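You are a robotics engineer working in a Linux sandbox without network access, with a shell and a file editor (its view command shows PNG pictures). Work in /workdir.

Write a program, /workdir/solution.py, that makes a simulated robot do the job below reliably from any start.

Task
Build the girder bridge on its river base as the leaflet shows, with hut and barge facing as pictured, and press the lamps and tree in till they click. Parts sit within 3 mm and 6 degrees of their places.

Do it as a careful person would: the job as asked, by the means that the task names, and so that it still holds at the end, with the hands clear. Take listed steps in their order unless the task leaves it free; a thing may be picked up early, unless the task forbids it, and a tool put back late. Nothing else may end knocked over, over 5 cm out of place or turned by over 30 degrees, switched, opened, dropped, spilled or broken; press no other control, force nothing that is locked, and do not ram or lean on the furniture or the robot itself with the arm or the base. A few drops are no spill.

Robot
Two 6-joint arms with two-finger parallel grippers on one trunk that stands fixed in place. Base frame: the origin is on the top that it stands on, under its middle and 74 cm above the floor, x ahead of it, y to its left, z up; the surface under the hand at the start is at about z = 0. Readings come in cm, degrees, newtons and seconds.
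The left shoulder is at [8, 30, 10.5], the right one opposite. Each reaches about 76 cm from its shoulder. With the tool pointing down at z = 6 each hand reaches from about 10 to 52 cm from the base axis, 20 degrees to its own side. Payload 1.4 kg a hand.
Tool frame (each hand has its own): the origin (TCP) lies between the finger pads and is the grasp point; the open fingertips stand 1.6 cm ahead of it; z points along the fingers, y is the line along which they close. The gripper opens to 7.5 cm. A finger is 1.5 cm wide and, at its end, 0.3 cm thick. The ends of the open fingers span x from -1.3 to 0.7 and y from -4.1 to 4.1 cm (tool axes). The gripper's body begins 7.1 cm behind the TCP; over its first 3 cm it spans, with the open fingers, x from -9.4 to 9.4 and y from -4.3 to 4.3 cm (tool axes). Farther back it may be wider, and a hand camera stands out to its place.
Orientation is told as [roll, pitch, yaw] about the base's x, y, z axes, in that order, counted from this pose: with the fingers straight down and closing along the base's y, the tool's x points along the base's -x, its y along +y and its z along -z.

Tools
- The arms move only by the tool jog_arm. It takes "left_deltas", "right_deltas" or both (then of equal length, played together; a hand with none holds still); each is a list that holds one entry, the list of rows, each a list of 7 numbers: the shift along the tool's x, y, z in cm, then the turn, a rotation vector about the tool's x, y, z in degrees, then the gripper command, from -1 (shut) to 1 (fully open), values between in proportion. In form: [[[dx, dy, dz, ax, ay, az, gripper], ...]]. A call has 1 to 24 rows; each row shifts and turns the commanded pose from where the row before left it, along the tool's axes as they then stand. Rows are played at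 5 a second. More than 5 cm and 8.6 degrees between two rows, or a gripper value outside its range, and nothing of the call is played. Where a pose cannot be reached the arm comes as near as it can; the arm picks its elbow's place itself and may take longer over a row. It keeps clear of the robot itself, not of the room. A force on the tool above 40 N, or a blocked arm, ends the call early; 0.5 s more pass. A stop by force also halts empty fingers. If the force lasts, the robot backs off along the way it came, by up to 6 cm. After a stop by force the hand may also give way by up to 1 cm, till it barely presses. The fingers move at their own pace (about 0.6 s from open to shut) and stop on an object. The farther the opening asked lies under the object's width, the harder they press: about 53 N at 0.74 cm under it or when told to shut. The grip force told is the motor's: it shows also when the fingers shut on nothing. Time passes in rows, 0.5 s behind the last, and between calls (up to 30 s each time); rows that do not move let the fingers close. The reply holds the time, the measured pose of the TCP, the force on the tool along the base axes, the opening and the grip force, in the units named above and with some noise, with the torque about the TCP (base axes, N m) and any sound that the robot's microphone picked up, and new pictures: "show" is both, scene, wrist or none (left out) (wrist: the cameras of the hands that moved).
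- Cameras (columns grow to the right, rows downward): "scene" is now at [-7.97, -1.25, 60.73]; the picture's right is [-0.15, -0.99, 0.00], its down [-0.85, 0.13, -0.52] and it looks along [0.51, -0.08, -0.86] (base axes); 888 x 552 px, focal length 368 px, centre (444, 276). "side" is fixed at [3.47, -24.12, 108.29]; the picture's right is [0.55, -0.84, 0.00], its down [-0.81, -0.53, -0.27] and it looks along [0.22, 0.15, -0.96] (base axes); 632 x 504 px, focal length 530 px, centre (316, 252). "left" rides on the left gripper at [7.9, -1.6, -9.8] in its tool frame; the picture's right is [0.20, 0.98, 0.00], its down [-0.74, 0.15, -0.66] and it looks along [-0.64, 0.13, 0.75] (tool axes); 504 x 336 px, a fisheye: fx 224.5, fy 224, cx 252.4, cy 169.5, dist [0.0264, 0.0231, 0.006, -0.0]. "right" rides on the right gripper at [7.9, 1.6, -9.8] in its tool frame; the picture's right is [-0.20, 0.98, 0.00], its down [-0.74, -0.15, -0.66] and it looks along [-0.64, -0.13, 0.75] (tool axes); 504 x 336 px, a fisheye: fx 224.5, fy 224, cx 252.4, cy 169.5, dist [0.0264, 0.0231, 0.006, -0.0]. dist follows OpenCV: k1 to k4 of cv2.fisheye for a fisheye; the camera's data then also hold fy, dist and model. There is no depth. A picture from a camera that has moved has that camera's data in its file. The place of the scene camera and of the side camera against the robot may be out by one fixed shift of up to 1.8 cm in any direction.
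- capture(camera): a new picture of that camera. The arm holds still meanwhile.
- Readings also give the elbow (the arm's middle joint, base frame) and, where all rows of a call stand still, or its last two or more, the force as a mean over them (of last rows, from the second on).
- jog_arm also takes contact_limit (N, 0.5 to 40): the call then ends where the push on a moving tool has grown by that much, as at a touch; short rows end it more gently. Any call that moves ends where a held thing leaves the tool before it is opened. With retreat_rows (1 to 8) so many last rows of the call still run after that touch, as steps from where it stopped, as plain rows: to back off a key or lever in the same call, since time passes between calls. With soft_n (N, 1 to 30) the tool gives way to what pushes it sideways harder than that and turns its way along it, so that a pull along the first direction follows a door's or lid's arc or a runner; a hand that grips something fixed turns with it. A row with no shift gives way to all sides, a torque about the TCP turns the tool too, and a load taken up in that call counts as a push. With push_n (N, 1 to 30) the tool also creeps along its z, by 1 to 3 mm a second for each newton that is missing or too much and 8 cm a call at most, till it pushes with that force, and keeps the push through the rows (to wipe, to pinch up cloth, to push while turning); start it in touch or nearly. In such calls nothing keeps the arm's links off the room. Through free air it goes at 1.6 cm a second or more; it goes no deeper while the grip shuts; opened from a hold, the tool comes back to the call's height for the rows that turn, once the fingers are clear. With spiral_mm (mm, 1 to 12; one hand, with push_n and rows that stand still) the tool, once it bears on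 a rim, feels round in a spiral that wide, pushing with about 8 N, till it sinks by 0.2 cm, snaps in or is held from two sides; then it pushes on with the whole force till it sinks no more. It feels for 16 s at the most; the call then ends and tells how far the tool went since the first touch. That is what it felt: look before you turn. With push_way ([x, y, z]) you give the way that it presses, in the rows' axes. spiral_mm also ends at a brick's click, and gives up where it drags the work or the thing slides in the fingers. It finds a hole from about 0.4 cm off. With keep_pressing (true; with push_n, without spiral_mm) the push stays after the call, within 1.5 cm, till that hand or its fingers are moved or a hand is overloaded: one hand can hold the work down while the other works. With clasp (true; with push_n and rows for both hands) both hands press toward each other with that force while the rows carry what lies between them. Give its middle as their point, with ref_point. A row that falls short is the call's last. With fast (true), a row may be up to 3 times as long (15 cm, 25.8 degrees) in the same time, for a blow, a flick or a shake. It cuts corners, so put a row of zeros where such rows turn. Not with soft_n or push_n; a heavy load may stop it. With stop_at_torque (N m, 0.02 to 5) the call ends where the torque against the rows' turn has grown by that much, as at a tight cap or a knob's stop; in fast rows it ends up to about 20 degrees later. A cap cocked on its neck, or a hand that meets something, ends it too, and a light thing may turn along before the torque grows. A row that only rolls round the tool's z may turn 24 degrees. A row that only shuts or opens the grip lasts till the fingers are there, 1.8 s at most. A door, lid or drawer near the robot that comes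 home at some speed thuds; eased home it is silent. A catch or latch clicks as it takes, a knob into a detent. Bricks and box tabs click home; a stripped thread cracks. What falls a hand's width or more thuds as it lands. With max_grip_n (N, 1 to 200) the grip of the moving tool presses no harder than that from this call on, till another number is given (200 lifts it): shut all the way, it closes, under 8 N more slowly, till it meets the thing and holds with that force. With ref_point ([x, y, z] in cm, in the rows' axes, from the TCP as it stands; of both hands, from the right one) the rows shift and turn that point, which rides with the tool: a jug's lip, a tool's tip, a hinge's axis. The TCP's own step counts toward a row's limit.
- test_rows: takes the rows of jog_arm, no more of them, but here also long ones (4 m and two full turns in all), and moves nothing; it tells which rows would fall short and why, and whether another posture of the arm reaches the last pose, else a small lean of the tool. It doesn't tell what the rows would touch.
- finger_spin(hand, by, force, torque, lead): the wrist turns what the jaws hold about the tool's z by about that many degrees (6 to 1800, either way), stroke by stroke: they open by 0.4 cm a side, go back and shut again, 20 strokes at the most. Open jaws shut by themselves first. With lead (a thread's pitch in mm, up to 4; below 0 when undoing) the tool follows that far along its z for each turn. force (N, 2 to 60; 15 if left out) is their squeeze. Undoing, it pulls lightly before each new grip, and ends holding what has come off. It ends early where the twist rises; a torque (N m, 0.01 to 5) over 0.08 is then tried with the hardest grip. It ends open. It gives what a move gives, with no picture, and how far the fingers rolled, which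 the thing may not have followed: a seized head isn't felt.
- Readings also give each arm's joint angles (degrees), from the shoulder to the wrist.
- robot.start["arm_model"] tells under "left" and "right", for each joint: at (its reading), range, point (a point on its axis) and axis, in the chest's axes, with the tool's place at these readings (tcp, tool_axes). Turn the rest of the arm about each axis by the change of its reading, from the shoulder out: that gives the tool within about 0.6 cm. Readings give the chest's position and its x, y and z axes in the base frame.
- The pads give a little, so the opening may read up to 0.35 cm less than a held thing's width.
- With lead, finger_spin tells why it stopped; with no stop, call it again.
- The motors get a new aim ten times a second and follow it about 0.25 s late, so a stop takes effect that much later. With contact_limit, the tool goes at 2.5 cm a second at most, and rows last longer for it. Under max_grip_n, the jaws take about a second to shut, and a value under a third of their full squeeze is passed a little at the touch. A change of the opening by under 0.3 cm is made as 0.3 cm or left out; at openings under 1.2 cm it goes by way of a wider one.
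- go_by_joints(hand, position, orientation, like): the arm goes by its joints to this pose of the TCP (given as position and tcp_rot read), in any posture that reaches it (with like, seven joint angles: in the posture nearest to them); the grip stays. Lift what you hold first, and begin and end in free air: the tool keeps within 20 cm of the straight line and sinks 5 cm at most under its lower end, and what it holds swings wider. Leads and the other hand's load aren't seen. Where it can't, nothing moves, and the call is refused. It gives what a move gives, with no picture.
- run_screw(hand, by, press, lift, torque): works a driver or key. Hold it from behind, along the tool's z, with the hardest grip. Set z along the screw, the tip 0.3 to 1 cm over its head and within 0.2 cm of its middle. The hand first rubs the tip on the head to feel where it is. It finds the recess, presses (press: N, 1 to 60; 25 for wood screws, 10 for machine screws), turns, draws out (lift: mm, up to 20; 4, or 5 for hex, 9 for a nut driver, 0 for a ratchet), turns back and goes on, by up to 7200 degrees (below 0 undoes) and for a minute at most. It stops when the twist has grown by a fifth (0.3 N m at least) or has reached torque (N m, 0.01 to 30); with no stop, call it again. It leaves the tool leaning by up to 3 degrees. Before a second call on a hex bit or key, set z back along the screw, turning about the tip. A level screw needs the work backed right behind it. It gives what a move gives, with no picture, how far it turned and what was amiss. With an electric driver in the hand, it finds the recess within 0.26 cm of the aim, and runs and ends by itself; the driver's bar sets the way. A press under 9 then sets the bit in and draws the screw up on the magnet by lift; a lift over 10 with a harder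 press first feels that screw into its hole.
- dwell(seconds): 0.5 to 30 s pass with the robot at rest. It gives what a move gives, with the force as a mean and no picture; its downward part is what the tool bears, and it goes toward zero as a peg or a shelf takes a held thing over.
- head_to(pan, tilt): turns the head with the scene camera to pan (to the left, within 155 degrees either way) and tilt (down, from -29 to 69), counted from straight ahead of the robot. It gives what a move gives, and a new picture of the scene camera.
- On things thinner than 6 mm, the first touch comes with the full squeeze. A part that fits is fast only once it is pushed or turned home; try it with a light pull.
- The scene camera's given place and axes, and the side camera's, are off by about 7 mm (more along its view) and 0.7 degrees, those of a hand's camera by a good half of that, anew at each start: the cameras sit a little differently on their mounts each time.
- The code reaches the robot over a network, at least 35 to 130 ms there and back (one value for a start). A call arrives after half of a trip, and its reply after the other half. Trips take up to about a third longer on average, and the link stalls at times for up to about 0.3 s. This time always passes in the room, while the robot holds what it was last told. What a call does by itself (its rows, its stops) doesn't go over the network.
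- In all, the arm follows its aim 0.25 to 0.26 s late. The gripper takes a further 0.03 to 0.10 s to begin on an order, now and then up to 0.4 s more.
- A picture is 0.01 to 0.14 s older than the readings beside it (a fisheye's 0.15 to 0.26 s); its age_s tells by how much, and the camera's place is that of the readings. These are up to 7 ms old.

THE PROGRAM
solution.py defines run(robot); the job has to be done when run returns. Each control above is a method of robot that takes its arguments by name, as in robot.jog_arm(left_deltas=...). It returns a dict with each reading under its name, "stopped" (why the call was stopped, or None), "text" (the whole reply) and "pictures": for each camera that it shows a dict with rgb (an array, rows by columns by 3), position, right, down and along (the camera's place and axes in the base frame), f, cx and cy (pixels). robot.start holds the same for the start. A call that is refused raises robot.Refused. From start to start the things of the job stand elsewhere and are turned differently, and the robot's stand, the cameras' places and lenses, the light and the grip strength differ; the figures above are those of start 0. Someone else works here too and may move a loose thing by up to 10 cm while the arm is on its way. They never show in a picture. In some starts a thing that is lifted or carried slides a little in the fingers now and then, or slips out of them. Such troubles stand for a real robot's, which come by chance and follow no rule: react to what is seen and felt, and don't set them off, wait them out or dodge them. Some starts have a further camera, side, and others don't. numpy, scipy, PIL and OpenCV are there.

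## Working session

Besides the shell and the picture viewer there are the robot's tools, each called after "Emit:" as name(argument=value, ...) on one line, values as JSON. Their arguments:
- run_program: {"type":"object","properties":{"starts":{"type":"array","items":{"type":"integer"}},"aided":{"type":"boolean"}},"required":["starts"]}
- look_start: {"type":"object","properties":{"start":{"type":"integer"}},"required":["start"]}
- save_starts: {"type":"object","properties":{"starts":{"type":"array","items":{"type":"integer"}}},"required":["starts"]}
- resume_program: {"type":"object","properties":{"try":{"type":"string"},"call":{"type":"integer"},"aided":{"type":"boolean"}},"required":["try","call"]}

Start 0 reads:
time_s: 0.0
left_position: [39.9, 29.76, 11.94]
left_tcp_rot: [-0.2, -0.3, 0.1]
left_ft_force: [0.0, -0.9, 0.4]
left_moment: [-0.02, -0.02, -0.01]
left_finger_gap: 7.49
left_gripper_force: 0.2
left_joint angles: [0.3, 24.6, 0.0, 75.8, 79.3, 89.8, 0.4]
left_elbow: [19.01, 29.89, 34.51]
right_position: [39.86, -29.77, 13.07]
right_tcp_rot: [0.2, -0.2, -0.1]
right_ft_force: [-0.9, -0.4, 0.0]
right_moment: [0.0, -0.01, -0.03]
right_finger_gap: 7.49
right_gripper_force: 0.0
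right_joint angles: [0.3, 24.8, 0.0, 72.8, 82.1, 89.8, 0.4]
right_elbow: [19.08, -29.89, 34.48]
chest position: [-0.02, 0.01, 10.5]
chest axes: [[1.0, 0.0, 0.0], [0.0, 1.0, 0.0], [0.0, 0.0, 1.0]]
head pan, tilt: [-8.9, 58.9]
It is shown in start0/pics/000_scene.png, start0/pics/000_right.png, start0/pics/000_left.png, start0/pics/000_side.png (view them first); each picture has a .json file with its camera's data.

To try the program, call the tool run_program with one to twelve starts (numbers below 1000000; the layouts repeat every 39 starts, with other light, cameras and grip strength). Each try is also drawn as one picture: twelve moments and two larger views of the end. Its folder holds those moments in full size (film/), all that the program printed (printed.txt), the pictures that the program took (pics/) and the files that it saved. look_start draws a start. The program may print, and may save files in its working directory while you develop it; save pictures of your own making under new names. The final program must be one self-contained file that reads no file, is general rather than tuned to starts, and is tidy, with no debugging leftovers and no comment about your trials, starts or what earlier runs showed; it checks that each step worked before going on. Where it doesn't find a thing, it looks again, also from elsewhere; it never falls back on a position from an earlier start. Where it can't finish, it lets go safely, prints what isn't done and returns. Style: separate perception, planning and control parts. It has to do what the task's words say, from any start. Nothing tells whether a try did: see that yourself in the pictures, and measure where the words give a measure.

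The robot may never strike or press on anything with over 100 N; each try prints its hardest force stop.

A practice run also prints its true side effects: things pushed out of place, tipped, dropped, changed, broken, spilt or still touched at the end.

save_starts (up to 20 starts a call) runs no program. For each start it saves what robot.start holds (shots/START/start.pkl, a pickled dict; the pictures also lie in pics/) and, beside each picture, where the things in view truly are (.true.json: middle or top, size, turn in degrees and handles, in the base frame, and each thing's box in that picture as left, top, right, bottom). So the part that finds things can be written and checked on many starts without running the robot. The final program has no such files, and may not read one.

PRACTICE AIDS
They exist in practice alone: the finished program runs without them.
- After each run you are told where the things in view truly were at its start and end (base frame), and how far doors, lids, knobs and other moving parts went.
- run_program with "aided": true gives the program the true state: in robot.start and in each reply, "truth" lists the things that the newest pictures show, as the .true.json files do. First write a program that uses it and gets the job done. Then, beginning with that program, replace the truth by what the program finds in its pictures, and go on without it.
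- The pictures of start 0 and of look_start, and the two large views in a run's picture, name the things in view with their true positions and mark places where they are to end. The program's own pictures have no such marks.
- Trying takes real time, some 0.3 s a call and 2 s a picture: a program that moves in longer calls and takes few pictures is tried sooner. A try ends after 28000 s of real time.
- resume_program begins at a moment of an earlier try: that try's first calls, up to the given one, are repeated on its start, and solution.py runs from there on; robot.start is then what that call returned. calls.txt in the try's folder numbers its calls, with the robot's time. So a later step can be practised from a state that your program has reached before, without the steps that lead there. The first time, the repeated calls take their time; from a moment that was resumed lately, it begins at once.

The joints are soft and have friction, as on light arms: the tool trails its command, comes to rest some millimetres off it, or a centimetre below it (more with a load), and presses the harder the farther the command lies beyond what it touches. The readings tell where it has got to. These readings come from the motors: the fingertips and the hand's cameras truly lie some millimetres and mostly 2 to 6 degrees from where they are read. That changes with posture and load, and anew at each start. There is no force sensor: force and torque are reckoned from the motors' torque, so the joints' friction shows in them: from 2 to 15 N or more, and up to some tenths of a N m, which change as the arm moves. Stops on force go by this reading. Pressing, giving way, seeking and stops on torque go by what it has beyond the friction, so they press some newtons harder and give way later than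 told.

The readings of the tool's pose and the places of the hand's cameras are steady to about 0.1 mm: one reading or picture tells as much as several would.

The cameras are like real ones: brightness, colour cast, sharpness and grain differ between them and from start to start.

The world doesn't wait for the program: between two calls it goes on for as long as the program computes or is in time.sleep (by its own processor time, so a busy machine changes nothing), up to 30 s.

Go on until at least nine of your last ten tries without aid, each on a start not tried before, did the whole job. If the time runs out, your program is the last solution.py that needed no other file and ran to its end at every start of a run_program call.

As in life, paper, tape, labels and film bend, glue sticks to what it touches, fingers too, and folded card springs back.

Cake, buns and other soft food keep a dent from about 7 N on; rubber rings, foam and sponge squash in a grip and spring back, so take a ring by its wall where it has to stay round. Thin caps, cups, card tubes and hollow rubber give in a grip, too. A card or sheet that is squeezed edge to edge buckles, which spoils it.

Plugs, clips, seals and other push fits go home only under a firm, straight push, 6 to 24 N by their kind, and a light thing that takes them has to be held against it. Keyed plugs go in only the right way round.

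```bash
cd /workdir; ls -laR . | head -50; cat start0/pics/*.json; nproc; free -g; python3 -c "import cv2,numpy,scipy;print(cv2.__version__,numpy.__version__,scipy.__version__)"
```

```text
.:
total 16
drwxr-xr-x  4 agent agent 4096 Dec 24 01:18 .
drwxr-xr-x 22 root  root  4096 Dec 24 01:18 ..
drwxr-xr-x  2 agent agent 4096 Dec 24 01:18 pics
drwxr-xr-x  3 agent agent 4096 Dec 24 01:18 start0

./pics:
total 8
drwxr-xr-x 2 agent agent 4096 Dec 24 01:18 .
drwxr-xr-x 4 agent agent 4096 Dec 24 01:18 ..

./start0:
total 12
drwxr-xr-x 3 agent agent 4096 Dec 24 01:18 .
drwxr-xr-x 4 agent agent 4096 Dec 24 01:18 ..
drwxr-xr-x 2 agent agent 4096 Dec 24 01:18 pics

./start0/pics:
total 1804
drwxr-xr-x 2 agent agent   4096 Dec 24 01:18 .
drwxr-xr-x 3 agent agent   4096 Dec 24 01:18 ..
-rw-r--r-- 1 agent agent    268 Jan  1  1970 000_left.json
-rw-r--r-- 1 agent agent 269644 Jan  1  1970 000_left.png
-rw-r--r-- 1 agent agent    268 Jan  1  1970 000_right.json
-rw-r--r-- 1 agent agent 252471 Jan  1  1970 000_right.png
-rw-r--r-- 1 agent agent    195 Jan  1  1970 000_scene.json
-rw-r--r-- 1 agent agent 768050 Jan  1  1970 000_scene.png
-rw-r--r-- 1 agent agent    195 Jan  1  1970 000_side.json
-rw-r--r-- 1 agent agent 527759 Jan  1  1970 000_side.png
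{"position": [31.91, 28.12, 21.72], "right": [-0.2064, 0.9784, -0.0057], "down": [0.7327, 0.1585, 0.6619], "along": [0.6485, 0.1326, -0.7496], "f": 224.5, "cx": 252.4, "cy": 169.5, "fy": 224.0, "dist": [0.0264, 0.0231, 0.006, -0.0], "model": "fisheye", "age_s": 0.175}{"position": [31.91, -28.12, 22.78], "right": [0.2036, 0.979, 0.0043], "down": [0.7344, -0.1556, 0.6606], "along": [0.6474, -0.1314, -0.7507], "f": 224.5, "cx": 252.4, "cy": 169.5, "fy": 224.0, "dist": [0.0264, 0.0231, 0.006, -0.0], "model": "fisheye", "age_s": 0.237}{"position": [-7.97, -1.25, 60.73], "right": [-0.1539, -0.9881, 0.0], "down": [-0.8465, 0.1318, -0.5158], "along": [0.5097, -0.0794, -0.8567], "f": 367.7, "cx": 444.0, "cy": 276.0, "age_s": 0.05}{"position": [3.47, -24.12, 108.29], "right": [0.5472, -0.837, 0.0], "down": [-0.8065, -0.5272, -0.2675], "along": [0.2239, 0.1463, -0.9636], "f": 529.9, "cx": 316.0, "cy": 252.0, "age_s": 0.031}2
               total        used        free      shared  buff/cache   available
Mem:               3           0           3           0           0           3
Swap:              0           0           0
4.12.0 2.3.5 1.16.1
```

View /workdir/start0/pics/000_scene.png

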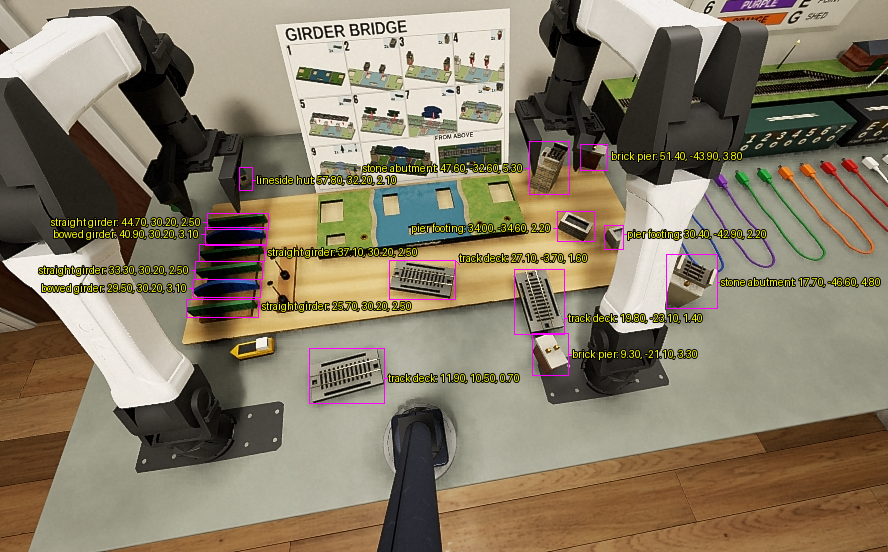

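View /workdir/start0/pics/000_side.png

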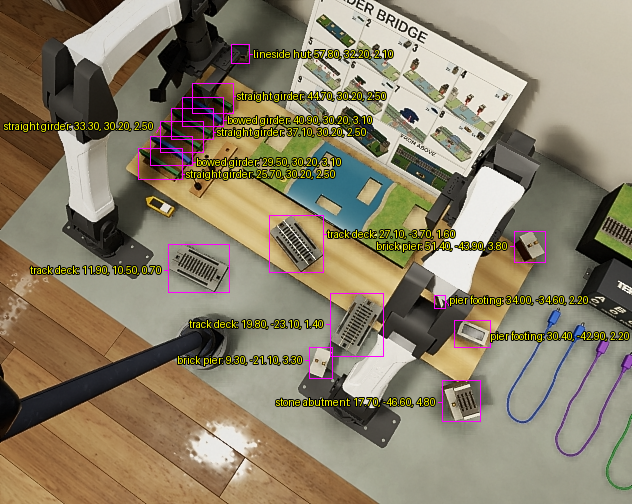

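View /workdir/start0/pics/000_left.png

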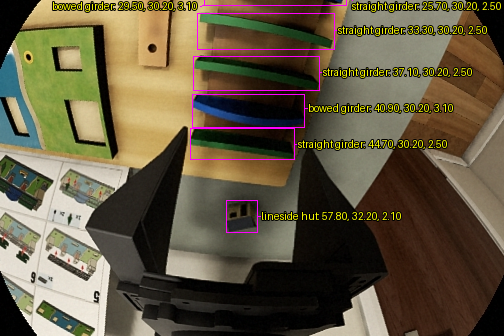

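View /workdir/start0/pics/000_right.png

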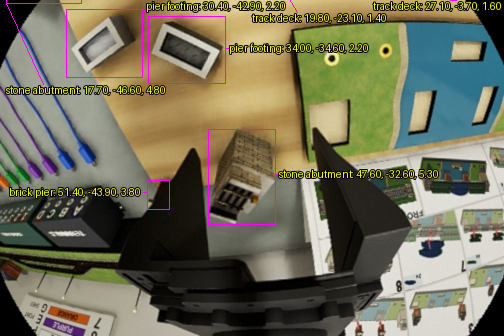

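Emit:
save_starts(starts=[0,1,2,3,4,5,6,7,8,9,10,11,12,13,14,15,16,17,18,19])

```text
shots/0: start.pkl, pics/000_scene.true.json, pics/000_right.true.json, pics/000_left.true.json, pics/000_side.true.json
shots/1: start.pkl, pics/000_scene.true.json, pics/000_right.true.json, pics/000_left.true.json, pics/000_side.true.json
shots/2: start.pkl, pics/000_scene.true.json, pics/000_right.true.json, pics/000_left.true.json, pics/000_side.true.json
shots/3: start.pkl, pics/000_scene.true.json, pics/000_right.true.json, pics/000_left.true.json, pics/000_side.true.json
shots/4: start.pkl, pics/000_scene.true.json, pics/000_right.true.json, pics/000_left.true.json, pics/000_side.true.json
shots/5: start.pkl, pics/000_scene.true.json, pics/000_right.true.json, pics/000_left.true.json, pics/000_side.true.json
shots/6: start.pkl, pics/000_scene.true.json, pics/000_right.true.json, pics/000_left.true.json, pics/000_side.true.json
shots/7: start.pkl, pics/000_scene.true.json, pics/000_right.true.json, pics/000_left.true.json, pics/000_side.true.json
shots/8: start.pkl, pics/000_scene.true.json, pics/000_right.true.json, pics/000_left.true.json, pics/000_side.true.json
shots/9: start.pkl, pics/000_scene.true.json, pics/000_right.true.json, pics/000_left.true.json, pics/000_side.true.json
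shots/10: start.pkl, pics/000_scene.true.json, pics/000_right.true.json, pics/000_left.true.json, pics/000_side.true.json
shots/11: start.pkl, pics/000_scene.true.json, pics/000_right.true.json, pics/000_left.true.json, pics/000_side.true.json
shots/12: start.pkl, pics/000_scene.true.json, pics/000_right.true.json, pics/000_left.true.json, pics/000_side.true.json
shots/13: start.pkl, pics/000_scene.true.json, pics/000_right.true.json, pics/000_left.true.json, pics/000_side.true.json
shots/14: start.pkl, pics/000_scene.true.json, pics/000_right.true.json, pics/000_left.true.json, pics/000_side.true.json
shots/15: start.pkl, pics/000_scene.true.json, pics/000_right.true.json, pics/000_left.true.json, pics/000_side.true.json
shots/16: start.pkl, pics/000_scene.true.json, pics/000_right.true.json, pics/000_left.true.json, pics/000_side.true.json
shots/17: start.pkl, pics/000_scene.true.json, pics/000_right.true.json, pics/000_left.true.json, pics/000_side.true.json
shots/18: start.pkl, pics/000_scene.true.json, pics/000_right.true.json, pics/000_left.true.json, pics/000_side.true.json
shots/19: start.pkl, pics/000_scene.true.json, pics/000_right.true.json, pics/000_left.true.json, pics/000_side.true.json
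```

```bash
cd /workdir; ls -R shots/0; cat shots/0/pics/*scene.true.json; pip list 2>/dev/null
```

```text
shots/0:
pics
start.pkl

shots/0/pics:
000_left.json
000_left.png
000_left.true.json
000_right.json
000_right.png
000_right.true.json
000_scene.json
000_scene.png
000_scene.true.json
000_side.json
000_side.png
000_side.true.json
{"time_s": 0.0, "things": [{"name": "stone abutment", "centre": [47.6, -32.6, 5.3], "size": [4.4, 5.6, 8.7], "yaw": 50.0, "tilt": 0, "foot_top_z": [0.9, 9.6], "box": [529, 141, 569, 194]}, {"name": "pier footing", "centre": [34.0, -34.6, 2.2], "size": [3.0, 5.6, 2.6], "yaw": -43.0, "tilt": 0, "foot_top_z": [0.9, 3.5], "box": [557, 211, 594, 241]}, {"name": "brick pier", "centre": [51.4, -43.9, 3.8], "size": [2.8, 5.0, 5.8], "yaw": 148.0, "tilt": 0, "foot_top_z": [0.9, 6.7], "box": [580, 144, 607, 170]}, {"name": "stone abutment", "centre": [17.7, -46.6, 4.8], "size": [4.4, 5.6, 8.7], "yaw": 140.0, "tilt": 10, "foot_top_z": [0.0, 9.6], "box": [666, 254, 717, 308]}, {"name": "pier footing", "centre": [30.4, -42.9, 2.2], "size": [3.0, 5.6, 2.6], "yaw": -171.0, "tilt": 0, "foot_top_z": [0.9, 3.5], "box": [604, 225, 623, 249]}, {"name": "brick pier", "centre": [9.3, -21.1, 3.3], "size": [2.8, 5.0, 5.8], "yaw": -78.0, "tilt": 2, "foot_top_z": [0.3, 6.2], "box": [532, 333, 568, 375]}, {"name": "track deck", "centre": [11.9, 10.5, 0.7], "size": [10.9, 5.8, 1.3], "yaw": 97.0, "tilt": 0, "foot_top_z": [0.0, 1.3], "box": [309, 348, 384, 403]}, {"name": "straight girder", "centre": [25.7, 30.2, 2.5], "size": [10.4, 0.7, 3.0], "yaw": -90.0, "tilt": 0, "foot_top_z": [1.0, 4.0], "box": [186, 299, 258, 317]}, {"name": "straight girder", "centre": [37.1, 30.2, 2.5], "size": [10.4, 0.7, 3.0], "yaw": -90.0, "tilt": 0, "foot_top_z": [1.0, 4.0], "box": [199,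 244, 264, 261]}, {"name": "track deck", "centre": [27.1, -3.7, 1.6], "size": [10.9, 5.8, 1.3], "yaw": -109.0, "tilt": 0, "foot_top_z": [0.9, 2.2], "box": [389, 260, 455, 299]}, {"name": "bowed girder", "centre": [29.5, 30.2, 3.1], "size": [10.4, 0.7, 4.2], "yaw": -90.0, "tilt": 0, "foot_top_z": [1.0, 5.2], "box": [193, 279, 260, 297]}, {"name": "bowed girder", "centre": [40.9, 30.2, 3.1], "size": [10.4, 0.7, 4.2], "yaw": -90.0, "tilt": 0, "foot_top_z": [1.0, 5.2], "box": [205, 227, 266, 245]}, {"name": "track deck", "centre": [19.8, -23.1, 1.4], "size": [10.9, 5.8, 1.3], "yaw": -178.0, "tilt": 8, "foot_top_z": [0.0, 2.8], "box": [514, 269, 564, 334]}, {"name": "straight girder", "centre": [33.3, 30.2, 2.5], "size": [10.4, 0.7, 3.0], "yaw": -90.0, "tilt": 0, "foot_top_z": [1.0, 4.0], "box": [195, 261, 262, 279]}, {"name": "straight girder", "centre": [44.7, 30.2, 2.5], "size": [10.4, 0.7, 3.0], "yaw": -90.0, "tilt": 0, "foot_top_z": [1.0, 4.0], "box": [207, 213, 268, 229]}, {"name": "lineside hut", "centre": [57.8, 32.2, 2.1], "size": [3.7, 2.7, 4.2], "yaw": -62.0, "tilt": 0, "foot_top_z": [0.0, 4.2], "box": [239, 167, 252, 190]}]}
```

```bash
cd /workdir; python3 -c "
import json,glob
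for s in range(20):
    seen={}
    for f in sorted(glob.glob(f'shots/{s}/pics/*.true.json')):
        d=json.load(open(f))
        if s==0: print(d.keys())
        for t in d['things']:
            seen[(t['name'],tuple(t['centre']))]=t
    print('---',s,len(seen))
    for k,t in sorted(seen.items()):
        if s<4 or t['tilt']>1: print({a:b for a,b in t.items() if a!='box'})
"
```

```text
dict_keys(['time_s', 'things'])
dict_keys(['time_s', 'things'])
dict_keys(['time_s', 'things'])
dict_keys(['time_s', 'things'])
--- 0 16
{'name': 'bowed girder', 'centre': [29.5, 30.2, 3.1], 'size': [10.4, 0.7, 4.2], 'yaw': -90.0, 'tilt': 0, 'foot_top_z': [1.0, 5.2]}
{'name': 'bowed girder', 'centre': [40.9, 30.2, 3.1], 'size': [10.4, 0.7, 4.2], 'yaw': -90.0, 'tilt': 0, 'foot_top_z': [1.0, 5.2]}
{'name': 'brick pier', 'centre': [9.3, -21.1, 3.3], 'size': [2.8, 5.0, 5.8], 'yaw': -78.0, 'tilt': 2, 'foot_top_z': [0.3, 6.2]}
{'name': 'brick pier', 'centre': [51.4, -43.9, 3.8], 'size': [2.8, 5.0, 5.8], 'yaw': 148.0, 'tilt': 0, 'foot_top_z': [0.9, 6.7]}
{'name': 'lineside hut', 'centre': [57.8, 32.2, 2.1], 'size': [3.7, 2.7, 4.2], 'yaw': -62.0, 'tilt': 0, 'foot_top_z': [0.0, 4.2]}
{'name': 'pier footing', 'centre': [30.4, -42.9, 2.2], 'size': [3.0, 5.6, 2.6], 'yaw': -171.0, 'tilt': 0, 'foot_top_z': [0.9, 3.5]}
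{'name': 'pier footing', 'centre': [34.0, -34.6, 2.2], 'size': [3.0, 5.6, 2.6], 'yaw': -43.0, 'tilt': 0, 'foot_top_z': [0.9, 3.5]}
{'name': 'stone abutment', 'centre': [17.7, -46.6, 4.8], 'size': [4.4, 5.6, 8.7], 'yaw': 140.0, 'tilt': 10, 'foot_top_z': [0.0, 9.6]}
{'name': 'stone abutment', 'centre': [47.6, -32.6, 5.3], 'size': [4.4, 5.6, 8.7], 'yaw': 50.0, 'tilt': 0, 'foot_top_z': [0.9, 9.6]}
{'name': 'straight girder', 'centre': [25.7, 30.2, 2.5], 'size': [10.4, 0.7, 3.0], 'yaw': -90.0, 'tilt': 0, 'foot_top_z': [1.0, 4.0]}
{'name': 'straight girder', 'centre': [33.3, 30.2, 2.5], 'size': [10.4, 0.7, 3.0], 'yaw': -90.0, 'tilt': 0, 'foot_top_z': [1.0, 4.0]}
{'name': 'straight girder', 'centre': [37.1, 30.2, 2.5], 'size': [10.4, 0.7, 3.0], 'yaw': -90.0, 'tilt': 0, 'foot_top_z': [1.0, 4.0]}
{'name': 'straight girder', 'centre': [44.7, 30.2, 2.5], 'size': [10.4, 0.7, 3.0], 'yaw': -90.0, 'tilt': 0, 'foot_top_z': [1.0, 4.0]}
{'name': 'track deck', 'centre': [11.9, 10.5, 0.7], 'size': [10.9, 5.8, 1.3], 'yaw': 97.0, 'tilt': 0, 'foot_top_z': [0.0, 1.3]}
{'name': 'track deck', 'centre': [19.8, -23.1, 1.4], 'size': [10.9, 5.8, 1.3], 'yaw': -178.0, 'tilt': 8, 'foot_top_z': [0.0, 2.8]}
{'name': 'track deck', 'centre': [27.1, -3.7, 1.6], 'size': [10.9, 5.8, 1.3], 'yaw': -109.0, 'tilt': 0, 'foot_top_z': [0.9, 2.2]}
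--- 1 16
{'name': 'bowed girder', 'centre': [29.5, 40.2, 3.1], 'size': [10.4, 0.7, 4.2], 'yaw': -90.0, 'tilt': 0, 'foot_top_z': [1.0, 5.2]}
{'name': 'bowed girder', 'centre': [40.9, 40.2, 3.1], 'size': [10.4, 0.7, 4.2], 'yaw': -90.0, 'tilt': 0, 'foot_top_z': [1.0, 5.2]}
{'name': 'brick pier', 'centre': [23.3, -28.4, 3.8], 'size': [2.8, 5.0, 5.8], 'yaw': -4.0, 'tilt': 0, 'foot_top_z': [0.9, 6.7]}
{'name': 'brick pier', 'centre': [42.0, -19.8, 3.8], 'size': [2.8, 5.0, 5.8], 'yaw': -168.0, 'tilt': 0, 'foot_top_z': [0.9, 6.7]}
{'name': 'lineside hut', 'centre': [15.5, 13.0, 2.1], 'size': [3.7, 2.7, 4.2], 'yaw': -161.0, 'tilt': 0, 'foot_top_z': [0.0, 4.2]}
{'name': 'pier footing', 'centre': [47.7, -30.0, 2.2], 'size': [3.0, 5.6, 2.6], 'yaw': 107.0, 'tilt': 0, 'foot_top_z': [0.9, 3.5]}
{'name': 'pier footing', 'centre': [56.4, -34.9, 1.3], 'size': [3.0, 5.6, 2.6], 'yaw': 85.0, 'tilt': 0, 'foot_top_z': [0.0, 2.6]}
{'name': 'stone abutment', 'centre': [28.8, -41.2, 4.4], 'size': [4.4, 5.6, 8.7], 'yaw': -172.0, 'tilt': 0, 'foot_top_z': [0.0, 8.7]}
{'name': 'stone abutment', 'centre': [34.2, -31.5, 5.3], 'size': [4.4, 5.6, 8.7], 'yaw': 167.0, 'tilt': 0, 'foot_top_z': [0.9, 9.6]}
{'name': 'straight girder', 'centre': [25.7, 40.2, 2.5], 'size': [10.4, 0.7, 3.0], 'yaw': -90.0, 'tilt': 0, 'foot_top_z': [1.0, 4.0]}
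{'name': 'straight girder', 'centre': [33.3, 40.2, 2.5], 'size': [10.4, 0.7, 3.0], 'yaw': -90.0, 'tilt': 0, 'foot_top_z': [1.0, 4.0]}
{'name': 'straight girder', 'centre': [37.1, 40.2, 2.5], 'size': [10.4, 0.7, 3.0], 'yaw': -90.0, 'tilt': 0, 'foot_top_z': [1.0, 4.0]}
{'name': 'straight girder', 'centre': [44.7, 40.2, 2.5], 'size': [10.4, 0.7, 3.0], 'yaw': -90.0, 'tilt': 0, 'foot_top_z': [1.0, 4.0]}
{'name': 'track deck', 'centre': [23.4, -13.6, 1.6], 'size': [10.9, 5.8, 1.3], 'yaw': -160.0, 'tilt': 0, 'foot_top_z': [0.9, 2.2]}
{'name': 'track deck', 'centre': [26.7, 5.0, 1.6], 'size': [10.9, 5.8, 1.3], 'yaw': -90.0, 'tilt': 0, 'foot_top_z': [0.9, 2.2]}
{'name': 'track deck', 'centre': [26.7, 20.0, 1.6], 'size': [10.9, 5.8, 1.3], 'yaw': -87.0, 'tilt': 0, 'foot_top_z': [0.9, 2.2]}
--- 2 16
{'name': 'bowed girder', 'centre': [29.5, 70.2, 3.1], 'size': [10.4, 0.7, 4.2], 'yaw': -90.0, 'tilt': 0, 'foot_top_z': [1.0, 5.2]}
{'name': 'bowed girder', 'centre': [40.9, 70.2, 3.1], 'size': [10.4, 0.7, 4.2], 'yaw': -90.0, 'tilt': 0, 'foot_top_z': [1.0, 5.2]}
{'name': 'brick pier', 'centre': [15.1, 10.1, 2.9], 'size': [2.8, 5.0, 5.8], 'yaw': 176.0, 'tilt': 0, 'foot_top_z': [0.0, 5.8]}
{'name': 'brick pier', 'centre': [19.0, -2.2, 3.4], 'size': [2.8, 5.0, 5.8], 'yaw': 79.0, 'tilt': 18, 'foot_top_z': [-0.2, 6.9]}
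{'name': 'lineside hut', 'centre': [15.2, 41.0, 2.1], 'size': [3.7, 2.7, 4.2], 'yaw': 140.0, 'tilt': 0, 'foot_top_z': [0.0, 4.2]}
{'name': 'pier footing', 'centre': [22.4, -11.5, 1.3], 'size': [3.0, 5.6, 2.6], 'yaw': 57.0, 'tilt': 0, 'foot_top_z': [0.0, 2.6]}
{'name': 'pier footing', 'centre': [25.0, 8.0, 2.2], 'size': [3.0, 5.6, 2.6], 'yaw': -13.0, 'tilt': 0, 'foot_top_z': [0.9, 3.5]}
{'name': 'stone abutment', 'centre': [41.5, 9.1, 5.3], 'size': [4.4, 5.6, 8.7], 'yaw': 20.0, 'tilt': 0, 'foot_top_z': [0.9, 9.6]}
{'name': 'stone abutment', 'centre': [42.2, -10.5, 4.8], 'size': [4.4, 5.6, 8.7], 'yaw': -168.0, 'tilt': 10, 'foot_top_z': [0.0, 9.5]}
{'name': 'straight girder', 'centre': [25.7, 70.2, 2.5], 'size': [10.4, 0.7, 3.0], 'yaw': -90.0, 'tilt': 0, 'foot_top_z': [1.0, 4.0]}
{'name': 'straight girder', 'centre': [33.3, 70.2, 2.5], 'size': [10.4, 0.7, 3.0], 'yaw': -90.0, 'tilt': 0, 'foot_top_z': [1.0, 4.0]}
{'name': 'straight girder', 'centre': [37.1, 70.2, 2.5], 'size': [10.4, 0.7, 3.0], 'yaw': -90.0, 'tilt': 0, 'foot_top_z': [1.0, 4.0]}
{'name': 'straight girder', 'centre': [44.7, 70.2, 2.5], 'size': [10.4, 0.7, 3.0], 'yaw': -90.0, 'tilt': 0, 'foot_top_z': [1.0, 4.0]}
{'name': 'track deck', 'centre': [5.3, 55.9, 0.7], 'size': [10.9, 5.8, 1.3], 'yaw': 115.0, 'tilt': 0, 'foot_top_z': [0.0, 1.3]}
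{'name': 'track deck', 'centre': [18.4, 50.2, 1.3], 'size': [10.9, 5.8, 1.3], 'yaw': 165.0, 'tilt': 6, 'foot_top_z': [0.0, 2.6]}
{'name': 'track deck', 'centre': [23.9, 19.3, 1.6], 'size': [10.9, 5.8, 1.3], 'yaw': 26.0, 'tilt': 0, 'foot_top_z': [0.9, 2.2]}
--- 3 16
{'name': 'bowed girder', 'centre': [24.5, 65.2, 3.1], 'size': [10.4, 0.7, 4.2], 'yaw': -90.0, 'tilt': 0, 'foot_top_z': [1.0, 5.2]}
{'name': 'bowed girder', 'centre': [35.9, 65.2, 3.1], 'size': [10.4, 0.7, 4.2], 'yaw': -90.0, 'tilt': 0, 'foot_top_z': [1.0, 5.2]}
{'name': 'brick pier', 'centre': [16.8, -7.9, 3.8], 'size': [2.8, 5.0, 5.8], 'yaw': 140.0, 'tilt': 0, 'foot_top_z': [0.9, 6.7]}
{'name': 'brick pier', 'centre': [49.1, 0.6, 3.3], 'size': [2.8, 5.0, 5.8], 'yaw': -104.0, 'tilt': 16, 'foot_top_z': [-0.2, 6.8]}
{'name': 'lineside hut', 'centre': [37.2, 53.0, 3.0], 'size': [3.7, 2.7, 4.2], 'yaw': -14.0, 'tilt': 0, 'foot_top_z': [0.9, 5.1]}
{'name': 'pier footing', 'centre': [23.8, 4.0, 2.2], 'size': [3.0, 5.6, 2.6], 'yaw': 18.0, 'tilt': 0, 'foot_top_z': [0.9, 3.5]}
{'name': 'pier footing', 'centre': [25.2, -15.1, 1.3], 'size': [3.0, 5.6, 2.6], 'yaw': -72.0, 'tilt': 0, 'foot_top_z': [0.0, 2.6]}
{'name': 'stone abutment', 'centre': [34.6, -15.1, 4.4], 'size': [4.4, 5.6, 8.7], 'yaw': 89.0, 'tilt': 0, 'foot_top_z': [0.0, 8.7]}
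{'name': 'stone abutment', 'centre': [39.1, -2.3, 5.3], 'size': [4.4, 5.6, 8.7], 'yaw': 108.0, 'tilt': 0, 'foot_top_z': [0.9, 9.6]}
{'name': 'straight girder', 'centre': [20.7, 65.2, 2.5], 'size': [10.4, 0.7, 3.0], 'yaw': -90.0, 'tilt': 0, 'foot_top_z': [1.0, 4.0]}
{'name': 'straight girder', 'centre': [28.3, 65.2, 2.5], 'size': [10.4, 0.7, 3.0], 'yaw': -90.0, 'tilt': 0, 'foot_top_z': [1.0, 4.0]}
{'name': 'straight girder', 'centre': [32.1, 65.2, 2.5], 'size': [10.4, 0.7, 3.0], 'yaw': -90.0, 'tilt': 0, 'foot_top_z': [1.0, 4.0]}
{'name': 'straight girder', 'centre': [39.7, 65.2, 2.5], 'size': [10.4, 0.7, 3.0], 'yaw': -90.0, 'tilt': 0, 'foot_top_z': [1.0, 4.0]}
{'name': 'track deck', 'centre': [7.1, 47.3, 0.7], 'size': [10.9, 5.8, 1.3], 'yaw': -5.0, 'tilt': 0, 'foot_top_z': [0.0, 1.3]}
{'name': 'track deck', 'centre': [14.5, 8.1, 1.3], 'size': [10.9, 5.8, 1.3], 'yaw': 78.0, 'tilt': 10, 'foot_top_z': [0.0, 2.6]}
{'name': 'track deck', 'centre': [20.9, 31.1, 1.6], 'size': [10.9, 5.8, 1.3], 'yaw': -54.0, 'tilt': 0, 'foot_top_z': [0.9, 2.2]}
--- 4 16
{'name': 'stone abutment', 'centre': [20.2, -55.2, 4.8], 'size': [4.4, 5.6, 8.7], 'yaw': 136.0, 'tilt': 11, 'foot_top_z': [0.0, 9.6]}
--- 5 16
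{'name': 'brick pier', 'centre': [17.4, -19.4, 1.2], 'size': [2.8, 5.0, 5.8], 'yaw': -10.0, 'tilt': 83, 'foot_top_z': [-0.5, 2.9]}
--- 6 16
{'name': 'lineside hut', 'centre': [17.4, 27.0, 1.3], 'size': [3.7, 2.7, 4.2], 'yaw': -67.0, 'tilt': 87, 'foot_top_z': [-0.2, 2.7]}
{'name': 'stone abutment', 'centre': [31.4, -45.6, 4.7], 'size': [4.4, 5.6, 8.7], 'yaw': 128.0, 'tilt': 15, 'foot_top_z': [0.0, 9.5]}
--- 7 16
{'name': 'pier footing', 'centre': [33.8, -38.9, 1.9], 'size': [3.0, 5.6, 2.6], 'yaw': 30.0, 'tilt': 11, 'foot_top_z': [0.0, 3.7]}
{'name': 'stone abutment', 'centre': [54.9, -33.7, 4.9], 'size': [4.4, 5.6, 8.7], 'yaw': -59.0, 'tilt': 14, 'foot_top_z': [0.0, 9.8]}
{'name': 'track deck', 'centre': [19.2, 28.9, 1.2], 'size': [10.9, 5.8, 1.3], 'yaw': -93.0, 'tilt': 11, 'foot_top_z': [0.0, 2.5]}
{'name': 'track deck', 'centre': [19.9, -21.5, 1.4], 'size': [10.9, 5.8, 1.3], 'yaw': -5.0, 'tilt': 8, 'foot_top_z': [0.0, 2.8]}
--- 8 16
{'name': 'stone abutment', 'centre': [18.2, -19.2, 4.8], 'size': [4.4, 5.6, 8.7], 'yaw': 101.0, 'tilt': 12, 'foot_top_z': [0.0, 9.7]}
{'name': 'track deck', 'centre': [18.0, 37.7, 1.2], 'size': [10.9, 5.8, 1.3], 'yaw': 173.0, 'tilt': 6, 'foot_top_z': [0.0, 2.5]}
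--- 9 16
{'name': 'brick pier', 'centre': [17.6, -26.3, 1.2], 'size': [2.8, 5.0, 5.8], 'yaw': -26.0, 'tilt': 83, 'foot_top_z': [-0.5, 2.9]}
{'name': 'stone abutment', 'centre': [55.8, -38.6, 4.7], 'size': [4.4, 5.6, 8.7], 'yaw': 122.0, 'tilt': 10, 'foot_top_z': [0.0, 9.5]}
{'name': 'track deck', 'centre': [19.8, -40.6, 1.4], 'size': [10.9, 5.8, 1.3], 'yaw': -1.0, 'tilt': 8, 'foot_top_z': [0.0, 2.8]}
--- 10 16
{'name': 'brick pier', 'centre': [40.2, -39.5, 3.3], 'size': [2.8, 5.0, 5.8], 'yaw': -164.0, 'tilt': 14, 'foot_top_z': [-0.1, 6.7]}
{'name': 'stone abutment', 'centre': [35.2, -44.4, 2.5], 'size': [4.4, 5.6, 8.7], 'yaw': 100.0, 'tilt': 86, 'foot_top_z': [0.0, 5.0]}
{'name': 'stone abutment', 'centre': [57.8, -22.3, 2.2], 'size': [4.4, 5.6, 8.7], 'yaw': -11.0, 'tilt': 90, 'foot_top_z': [0.0, 4.4]}
{'name': 'track deck', 'centre': [20.9, -23.7, 1.5], 'size': [10.9, 5.8, 1.3], 'yaw': -23.0, 'tilt': 8, 'foot_top_z': [0.0, 3.1]}
--- 11 16
{'name': 'brick pier', 'centre': [17.4, -12.6, 1.2], 'size': [2.8, 5.0, 5.8], 'yaw': 163.0, 'tilt': 83, 'foot_top_z': [-0.5, 2.9]}
{'name': 'stone abutment', 'centre': [50.9, -40.6, 4.8], 'size': [4.4, 5.6, 8.7], 'yaw': -16.0, 'tilt': 10, 'foot_top_z': [0.0, 9.5]}
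{'name': 'track deck', 'centre': [16.4, 12.1, 1.2], 'size': [10.9, 5.8, 1.3], 'yaw': -156.0, 'tilt': 5, 'foot_top_z': [0.0, 2.3]}
--- 12 16
{'name': 'brick pier', 'centre': [22.9, -42.1, 2.4], 'size': [2.8, 5.0, 5.8], 'yaw': -17.0, 'tilt': 85, 'foot_top_z': [-0.4, 5.1]}
--- 13 16
{'name': 'pier footing', 'centre': [31.0, -28.6, 1.9], 'size': [3.0, 5.6, 2.6], 'yaw': 0.0, 'tilt': 13, 'foot_top_z': [0.0, 3.8]}
{'name': 'pier footing', 'centre': [53.4, -26.1, 1.9], 'size': [3.0, 5.6, 2.6], 'yaw': -47.0, 'tilt': 13, 'foot_top_z': [0.0, 3.9]}
{'name': 'stone abutment', 'centre': [55.3, -12.7, 4.8], 'size': [4.4, 5.6, 8.7], 'yaw': 76.0, 'tilt': 11, 'foot_top_z': [0.0, 9.6]}
{'name': 'track deck', 'centre': [20.7, -8.8, 1.5], 'size': [10.9, 5.8, 1.3], 'yaw': -169.0, 'tilt': 9, 'foot_top_z': [0.0, 3.0]}
--- 14 16
{'name': 'pier footing', 'centre': [53.3, -56.6, 1.9], 'size': [3.0, 5.6, 2.6], 'yaw': 53.0, 'tilt': 13, 'foot_top_z': [0.0, 3.9]}
--- 15 16
{'name': 'lineside hut', 'centre': [17.5, 42.0, 1.8], 'size': [3.7, 2.7, 4.2], 'yaw': -17.0, 'tilt': 87, 'foot_top_z': [-0.2, 3.7]}
{'name': 'stone abutment', 'centre': [37.8, -40.8, 4.7], 'size': [4.4, 5.6, 8.7], 'yaw': 156.0, 'tilt': 10, 'foot_top_z': [0.0, 9.5]}
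{'name': 'track deck', 'centre': [19.5, 20.4, 1.4], 'size': [10.9, 5.8, 1.3], 'yaw': 27.0, 'tilt': 7, 'foot_top_z': [0.0, 2.8]}
--- 16 16
{'name': 'lineside hut', 'centre': [56.0, 52.5, 1.3], 'size': [3.7, 2.7, 4.2], 'yaw': -79.0, 'tilt': 87, 'foot_top_z': [-0.2, 2.7]}
{'name': 'stone abutment', 'centre': [18.6, -11.5, 4.9], 'size': [4.4, 5.6, 8.7], 'yaw': -76.0, 'tilt': 11, 'foot_top_z': [0.0, 9.8]}
{'name': 'track deck', 'centre': [17.7, 45.7, 1.2], 'size': [10.9, 5.8, 1.3], 'yaw': -121.0, 'tilt': 6, 'foot_top_z': [0.0, 2.4]}
{'name': 'track deck', 'centre': [18.8, -0.8, 1.2], 'size': [10.9, 5.8, 1.3], 'yaw': -101.0, 'tilt': 9, 'foot_top_z': [0.0, 2.5]}
--- 17 16
{'name': 'stone abutment', 'centre': [12.0, -11.2, 4.7], 'size': [4.4, 5.6, 8.7], 'yaw': 122.0, 'tilt': 9, 'foot_top_z': [0.0, 9.4]}
--- 18 16
{'name': 'brick pier', 'centre': [12.6, -43.8, 1.2], 'size': [2.8, 5.0, 5.8], 'yaw': 155.0, 'tilt': 83, 'foot_top_z': [-0.5, 2.9]}
--- 19 16
{'name': 'pier footing', 'centre': [45.1, -3.1, 2.0], 'size': [3.0, 5.6, 2.6], 'yaw': 151.0, 'tilt': 14, 'foot_top_z': [0.0, 4.0]}
```

Emit:
save_starts(starts=[20,21,22,23,24,25,26,27,28,29,30,31,32,33,34,35,36,37,38,39])

```text
shots/20: start.pkl, pics/000_scene.true.json, pics/000_right.true.json, pics/000_left.true.json, pics/000_side.true.json
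shots/21: start.pkl, pics/000_scene.true.json, pics/000_right.true.json, pics/000_left.true.json, pics/000_side.true.json
shots/22: start.pkl, pics/000_scene.true.json, pics/000_right.true.json, pics/000_left.true.json, pics/000_side.true.json
shots/23: start.pkl, pics/000_scene.true.json, pics/000_right.true.json, pics/000_left.true.json, pics/000_side.true.json
shots/24: start.pkl, pics/000_scene.true.json, pics/000_right.true.json, pics/000_left.true.json, pics/000_side.true.json
shots/25: start.pkl, pics/000_scene.true.json, pics/000_right.true.json, pics/000_left.true.json, pics/000_side.true.json
shots/26: start.pkl, pics/000_scene.true.json, pics/000_right.true.json, pics/000_left.true.json, pics/000_side.true.json
shots/27: start.pkl, pics/000_scene.true.json, pics/000_right.true.json, pics/000_left.true.json, pics/000_side.true.json
shots/28: start.pkl, pics/000_scene.true.json, pics/000_right.true.json, pics/000_left.true.json, pics/000_side.true.json
shots/29: start.pkl, pics/000_scene.true.json, pics/000_right.true.json, pics/000_left.true.json, pics/000_side.true.json
shots/30: start.pkl, pics/000_scene.true.json, pics/000_right.true.json, pics/000_left.true.json, pics/000_side.true.json
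shots/31: start.pkl, pics/000_scene.true.json, pics/000_right.true.json, pics/000_left.true.json, pics/000_side.true.json
shots/32: start.pkl, pics/000_scene.true.json, pics/000_right.true.json, pics/000_left.true.json, pics/000_side.true.json
shots/33: start.pkl, pics/000_scene.true.json, pics/000_right.true.json, pics/000_left.true.json, pics/000_side.true.json
shots/34: start.pkl, pics/000_scene.true.json, pics/000_right.true.json, pics/000_left.true.json, pics/000_side.true.json
shots/35: start.pkl, pics/000_scene.true.json, pics/000_right.true.json, pics/000_left.true.json, pics/000_side.true.json
shots/36: start.pkl, pics/000_scene.true.json, pics/000_right.true.json, pics/000_left.true.json, pics/000_side.true.json
shots/37: start.pkl, pics/000_scene.true.json, pics/000_right.true.json, pics/000_left.true.json, pics/000_side.true.json
shots/38: start.pkl, pics/000_scene.true.json, pics/000_right.true.json, pics/000_left.true.json, pics/000_side.true.json
shots/39: start.pkl, pics/000_scene.true.json, pics/000_right.true.json, pics/000_left.true.json, pics/000_side.true.json
```

View /workdir/v/a.png

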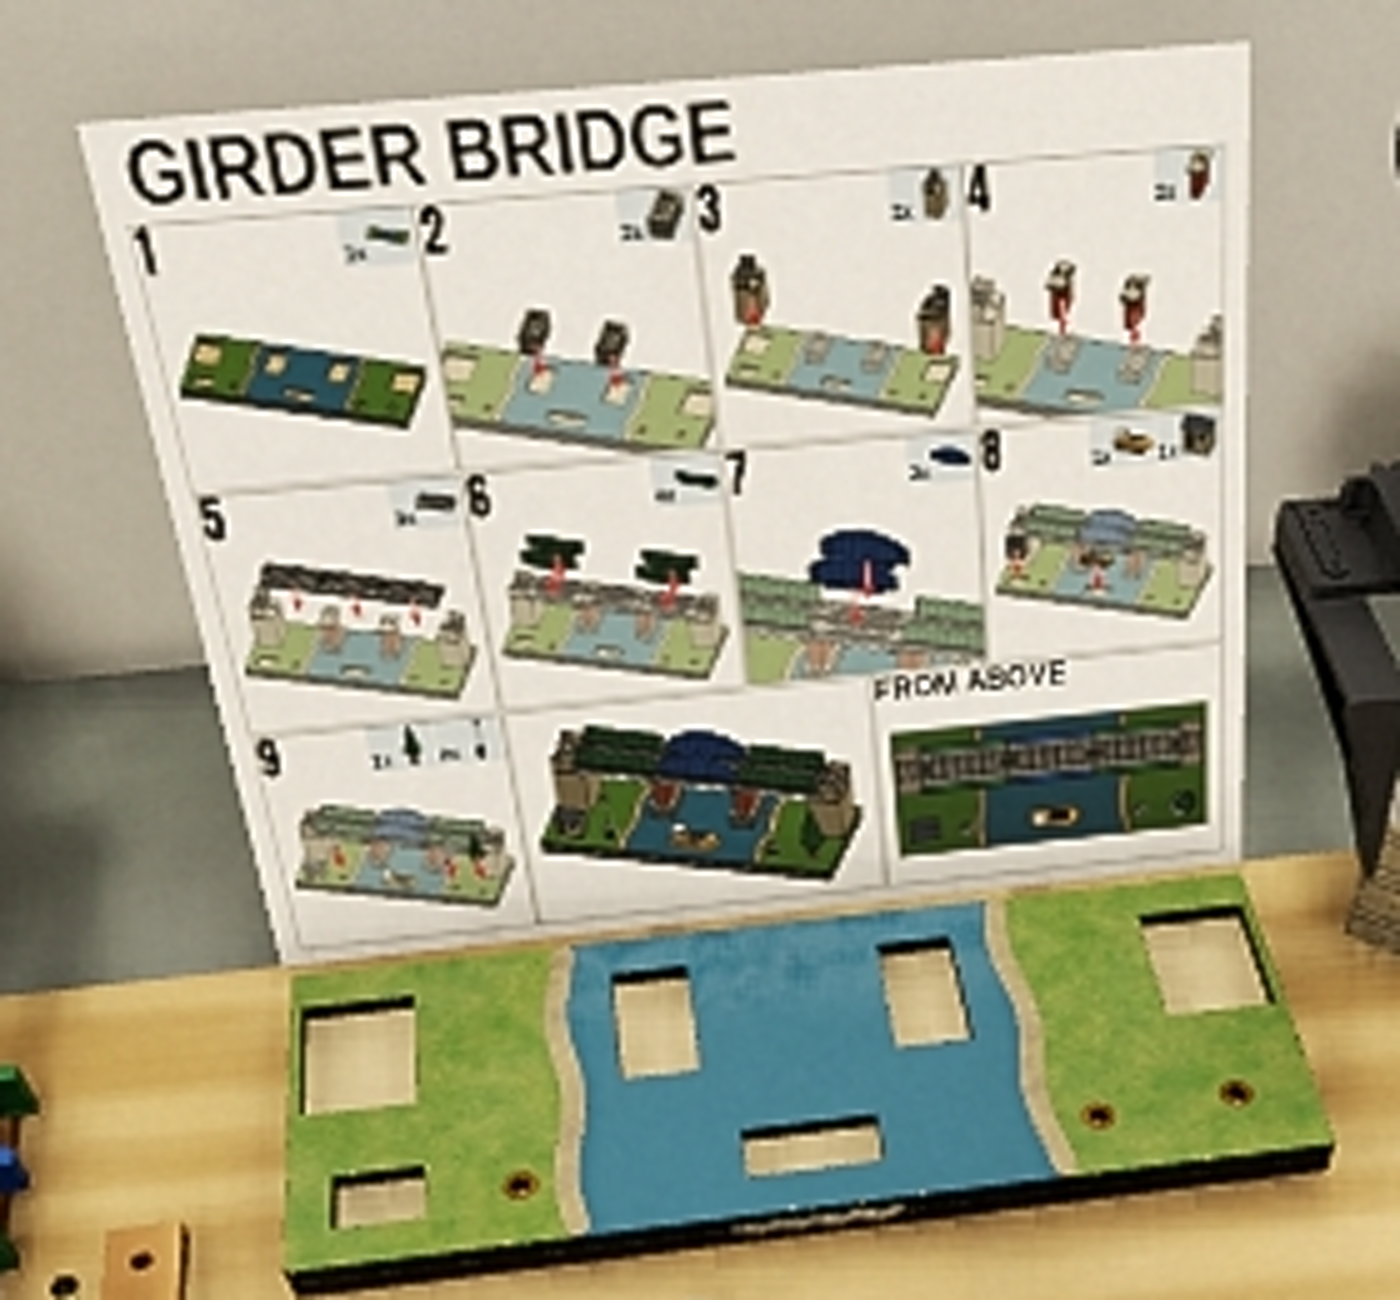

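```bash
cd /workdir; cat > surv.py <<'E'
import json,glob,pickle
def things(s):
    seen={}
    for f in sorted(glob.glob(f'shots/{s}/pics/*.true.json')):
        d=json.load(open(f))
        for t in d['things']:
            seen[(t['name'],tuple(t['centre']))]=t
    return [t for k,t in sorted(seen.items())]
if __name__=='__main__':
  for s in range(40):
    T=things(s)
    d=pickle.load(open(f'shots/{s}/start.pkl','rb'))
    g=[t for t in T if 'girder' in t['name']]
    g.sort(key=lambda t:t['centre'][0])
    print(s,len(T),'side' in d['pictures'],'rack',g[0]['centre'],g[0]['yaw'],''.join(t['name'][0] for t in g),d['head pan, tilt'],d['left_position'],d['right_position'],[(t['name'].split()[-1],t['tilt']) for t in T if t['tilt']>25])
E
python3 surv.py; python3 -c "
import cv2,numpy as np,pickle
ims=[pickle.load(open(f'shots/{s}/start.pkl','rb'))['pictures']['scene']['rgb'][:,:,::-1] for s in (1,2,3,10)]
cv2.imwrite('v/a.png',np.vstack([np.hstack(ims[:2]),np.hstack(ims[2:])]))
"
```

```text
0 16 True rack [25.7, 30.2, 2.5] -90.0 sbssbs [-8.9, 58.9] [39.9, 29.76, 11.94] [39.86, -29.77, 13.07] []
1 16 True rack [25.7, 40.2, 2.5] -90.0 sbssbs [-6.3, 59.9] [39.84, 29.74, 13.07] [39.83, -29.83, 13.06] []
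2 16 True rack [25.7, 70.2, 2.5] -90.0 sbssbs [29.5, 51.3] [39.93, 29.82, 12.16] [40.04, -29.81, 13.02] []
3 16 True rack [20.7, 65.2, 2.5] -90.0 sbssbs [25.6, 59.0] [39.73, 29.77, 13.24] [39.79, -29.81, 13.07] []
4 16 True rack [25.7, 25.2, 2.5] -90.0 sbssbs [-17.1, 56.4] [39.8, 29.78, 13.15] [39.78, -29.8, 13.08] []
5 16 True rack [25.7, 60.2, 2.5] -90.0 sbssbs [26.9, 58.4] [17.76, 53.27, 13.77] [39.85, -29.82, 13.09] [('pier', 83)]
6 16 True rack [25.7, 35.2, 2.5] -90.0 sbssbs [-11.0, 53.0] [39.84, 29.78, 13.38] [39.88, -29.8, 13.05] [('hut', 87)]
7 16 True rack [25.7, 40.2, 2.5] -90.0 sbssbs [0.2, 58.2] [39.96, 29.76, 11.63] [39.86, -29.79, 13.07] []
8 16 True rack [25.7, 50.2, 2.5] -90.0 sbssbs [10.2, 61.9] [19.86, 52.17, 13.15] [39.9, -29.81, 13.08] []
9 16 True rack [25.7, 25.2, 2.5] -90.0 sbssbs [-1.3, 64.2] [39.95, 29.81, 11.93] [40.0, -29.8, 13.06] [('pier', 83)]
10 16 True rack [25.7, 40.2, 2.5] -90.0 sbssbs [-0.1, 54.2] [39.81, 29.81, 13.35] [39.79, -29.81, 13.08] [('abutment', 86), ('abutment', 90)]
11 16 True rack [25.7, 40.2, 2.5] -90.0 sbssbs [13.4, 54.1] [39.81, 29.81, 13.2] [39.86, -29.75, 13.06] [('pier', 83)]
12 16 True rack [25.7, 40.2, 2.5] -90.0 sbssbs [7.3, 49.6] [39.82, 29.78, 13.57] [39.84, -29.84, 13.08] [('pier', 85)]
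13 16 True rack [25.7, 50.2, 2.5] -90.0 sbssbs [16.8, 55.4] [18.96, 52.66, 13.27] [39.83, -29.78, 13.08] []
14 16 True rack [25.7, 20.2, 2.5] -90.0 sbssbs [-27.8, 58.2] [39.8, 29.76, 13.62] [39.7, -29.81, 13.14] []
15 16 True rack [25.7, 40.2, 2.5] -90.0 sbssbs [4.6, 55.9] [39.78, 29.79, 13.15] [39.75, -29.81, 13.08] [('hut', 87)]
16 16 True rack [25.7, 60.2, 2.5] -90.0 sbssbs [16.4, 52.8] [18.72, 62.63, 11.21] [39.89, -29.79, 13.06] [('hut', 87)]
17 16 True rack [20.7, 65.2, 2.5] -90.0 sbssbs [33.7, 60.5] [39.9, 29.81, 12.29] [39.83, -29.83, 13.07] []
18 16 True rack [25.7, 20.2, 2.5] -90.0 sbssbs [-13.5, 56.6] [39.93, 29.78, 12.07] [39.8, -29.83, 13.08] [('pier', 83)]
19 16 True rack [20.7, 75.2, 2.5] -90.0 sbssbs [31.9, 56.0] [39.63, 29.78, 13.17] [39.78, -29.79, 13.09] []
20 16 True rack [25.7, 30.2, 2.5] -90.0 sbssbs [3.6, 54.9] [39.88, 29.75, 13.11] [39.86, -29.82, 13.08] []
21 16 True rack [25.7, 25.2, 2.5] -90.0 sbssbs [-11.7, 58.3] [39.95, 29.8, 12.08] [39.87, -29.79, 13.07] [('abutment', 86)]
22 16 True rack [25.7, 60.2, 2.5] -90.0 sbssbs [22.2, 54.8] [15.79, 53.95, 12.87] [39.9, -29.79, 13.07] [('pier', 83), ('footing', 29)]
23 16 True rack [25.7, 60.2, 2.5] -90.0 sbssbs [13.9, 54.9] [15.82, 53.88, 14.07] [39.97, -29.78, 13.07] [('hut', 87), ('abutment', 79)]
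24 16 True rack [25.7, 35.2, 2.5] -90.0 sbssbs [1.2, 54.7] [39.81, 29.78, 13.41] [39.83, -29.79, 13.08] []
25 16 True rack [25.7, 30.2, 2.5] -90.0 sbssbs [-9.2, 57.6] [39.85, 29.77, 12.45] [39.97, -29.84, 13.02] []
26 16 True rack [25.7, 60.2, 2.5] -90.0 sbssbs [15.8, 59.0] [15.86, 53.93, 13.19] [39.85, -29.79, 13.07] []
27 16 True rack [25.7, 60.2, 2.5] -90.0 sbssbs [24.6, 56.8] [18.74, 62.62, 11.42] [39.86, -29.78, 13.08] [('abutment', 90)]
28 16 True rack [25.7, 60.2, 2.5] -90.0 sbssbs [22.0, 52.9] [15.9, 53.98, 13.55] [39.8, -29.81, 13.08] []
29 16 True rack [25.7, 60.2, 2.5] -90.0 sbssbs [11.6, 59.1] [18.7, 62.64, 11.63] [39.76, -29.75, 13.09] []
30 16 True rack [25.7, 60.2, 2.5] -90.0 sbssbs [17.5, 54.2] [15.83, 53.94, 12.33] [39.9, -29.81, 13.1] [('pier', 85)]
31 16 True rack [25.7, 25.2, 2.5] -90.0 sbssbs [-7.0, 55.6] [39.98, 29.77, 11.45] [39.99, -29.81, 13.03] []
32 16 True rack [25.7, 35.2, 2.5] -90.0 sbssbs [-4.5, 57.6] [39.69, 29.82, 13.39] [39.87, -29.78, 13.45] []
33 16 True rack [25.7, 60.2, 2.5] -90.0 sbssbs [21.8, 57.6] [15.83, 53.96, 13.81] [39.76, -29.74, 12.96] [('abutment', 90)]
34 16 True rack [25.7, 30.2, 2.5] -90.0 sbssbs [-2.5, 56.1] [39.83, 29.79, 13.44] [39.92, -29.79, 13.05] [('hut', 87)]
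35 16 True rack [25.7, 20.2, 2.5] -90.0 sbssbs [-24.1, 60.1] [39.89, 29.78, 12.83] [39.78, -29.79, 13.08] [('pier', 83)]
36 16 True rack [25.7, 20.2, 2.5] -90.0 sbssbs [-15.9, 56.0] [39.92, 29.75, 11.79] [39.73, -29.77, 13.15] []
37 16 True rack [25.7, 30.2, 2.5] -90.0 sbssbs [-4.2, 62.5] [39.95, 29.76, 12.42] [39.98, -29.8, 11.23] []
38 16 True rack [25.7, 30.2, 2.5] -90.0 sbssbs [-10.5, 54.4] [39.82, 29.79, 13.13] [39.75, -29.83, 13.09] []
39 16 True rack [25.7, 30.2, 2.5] -90.0 sbssbs [-8.9, 60.7] [39.94, 29.77, 11.92] [39.87, -29.78, 13.08] []
```

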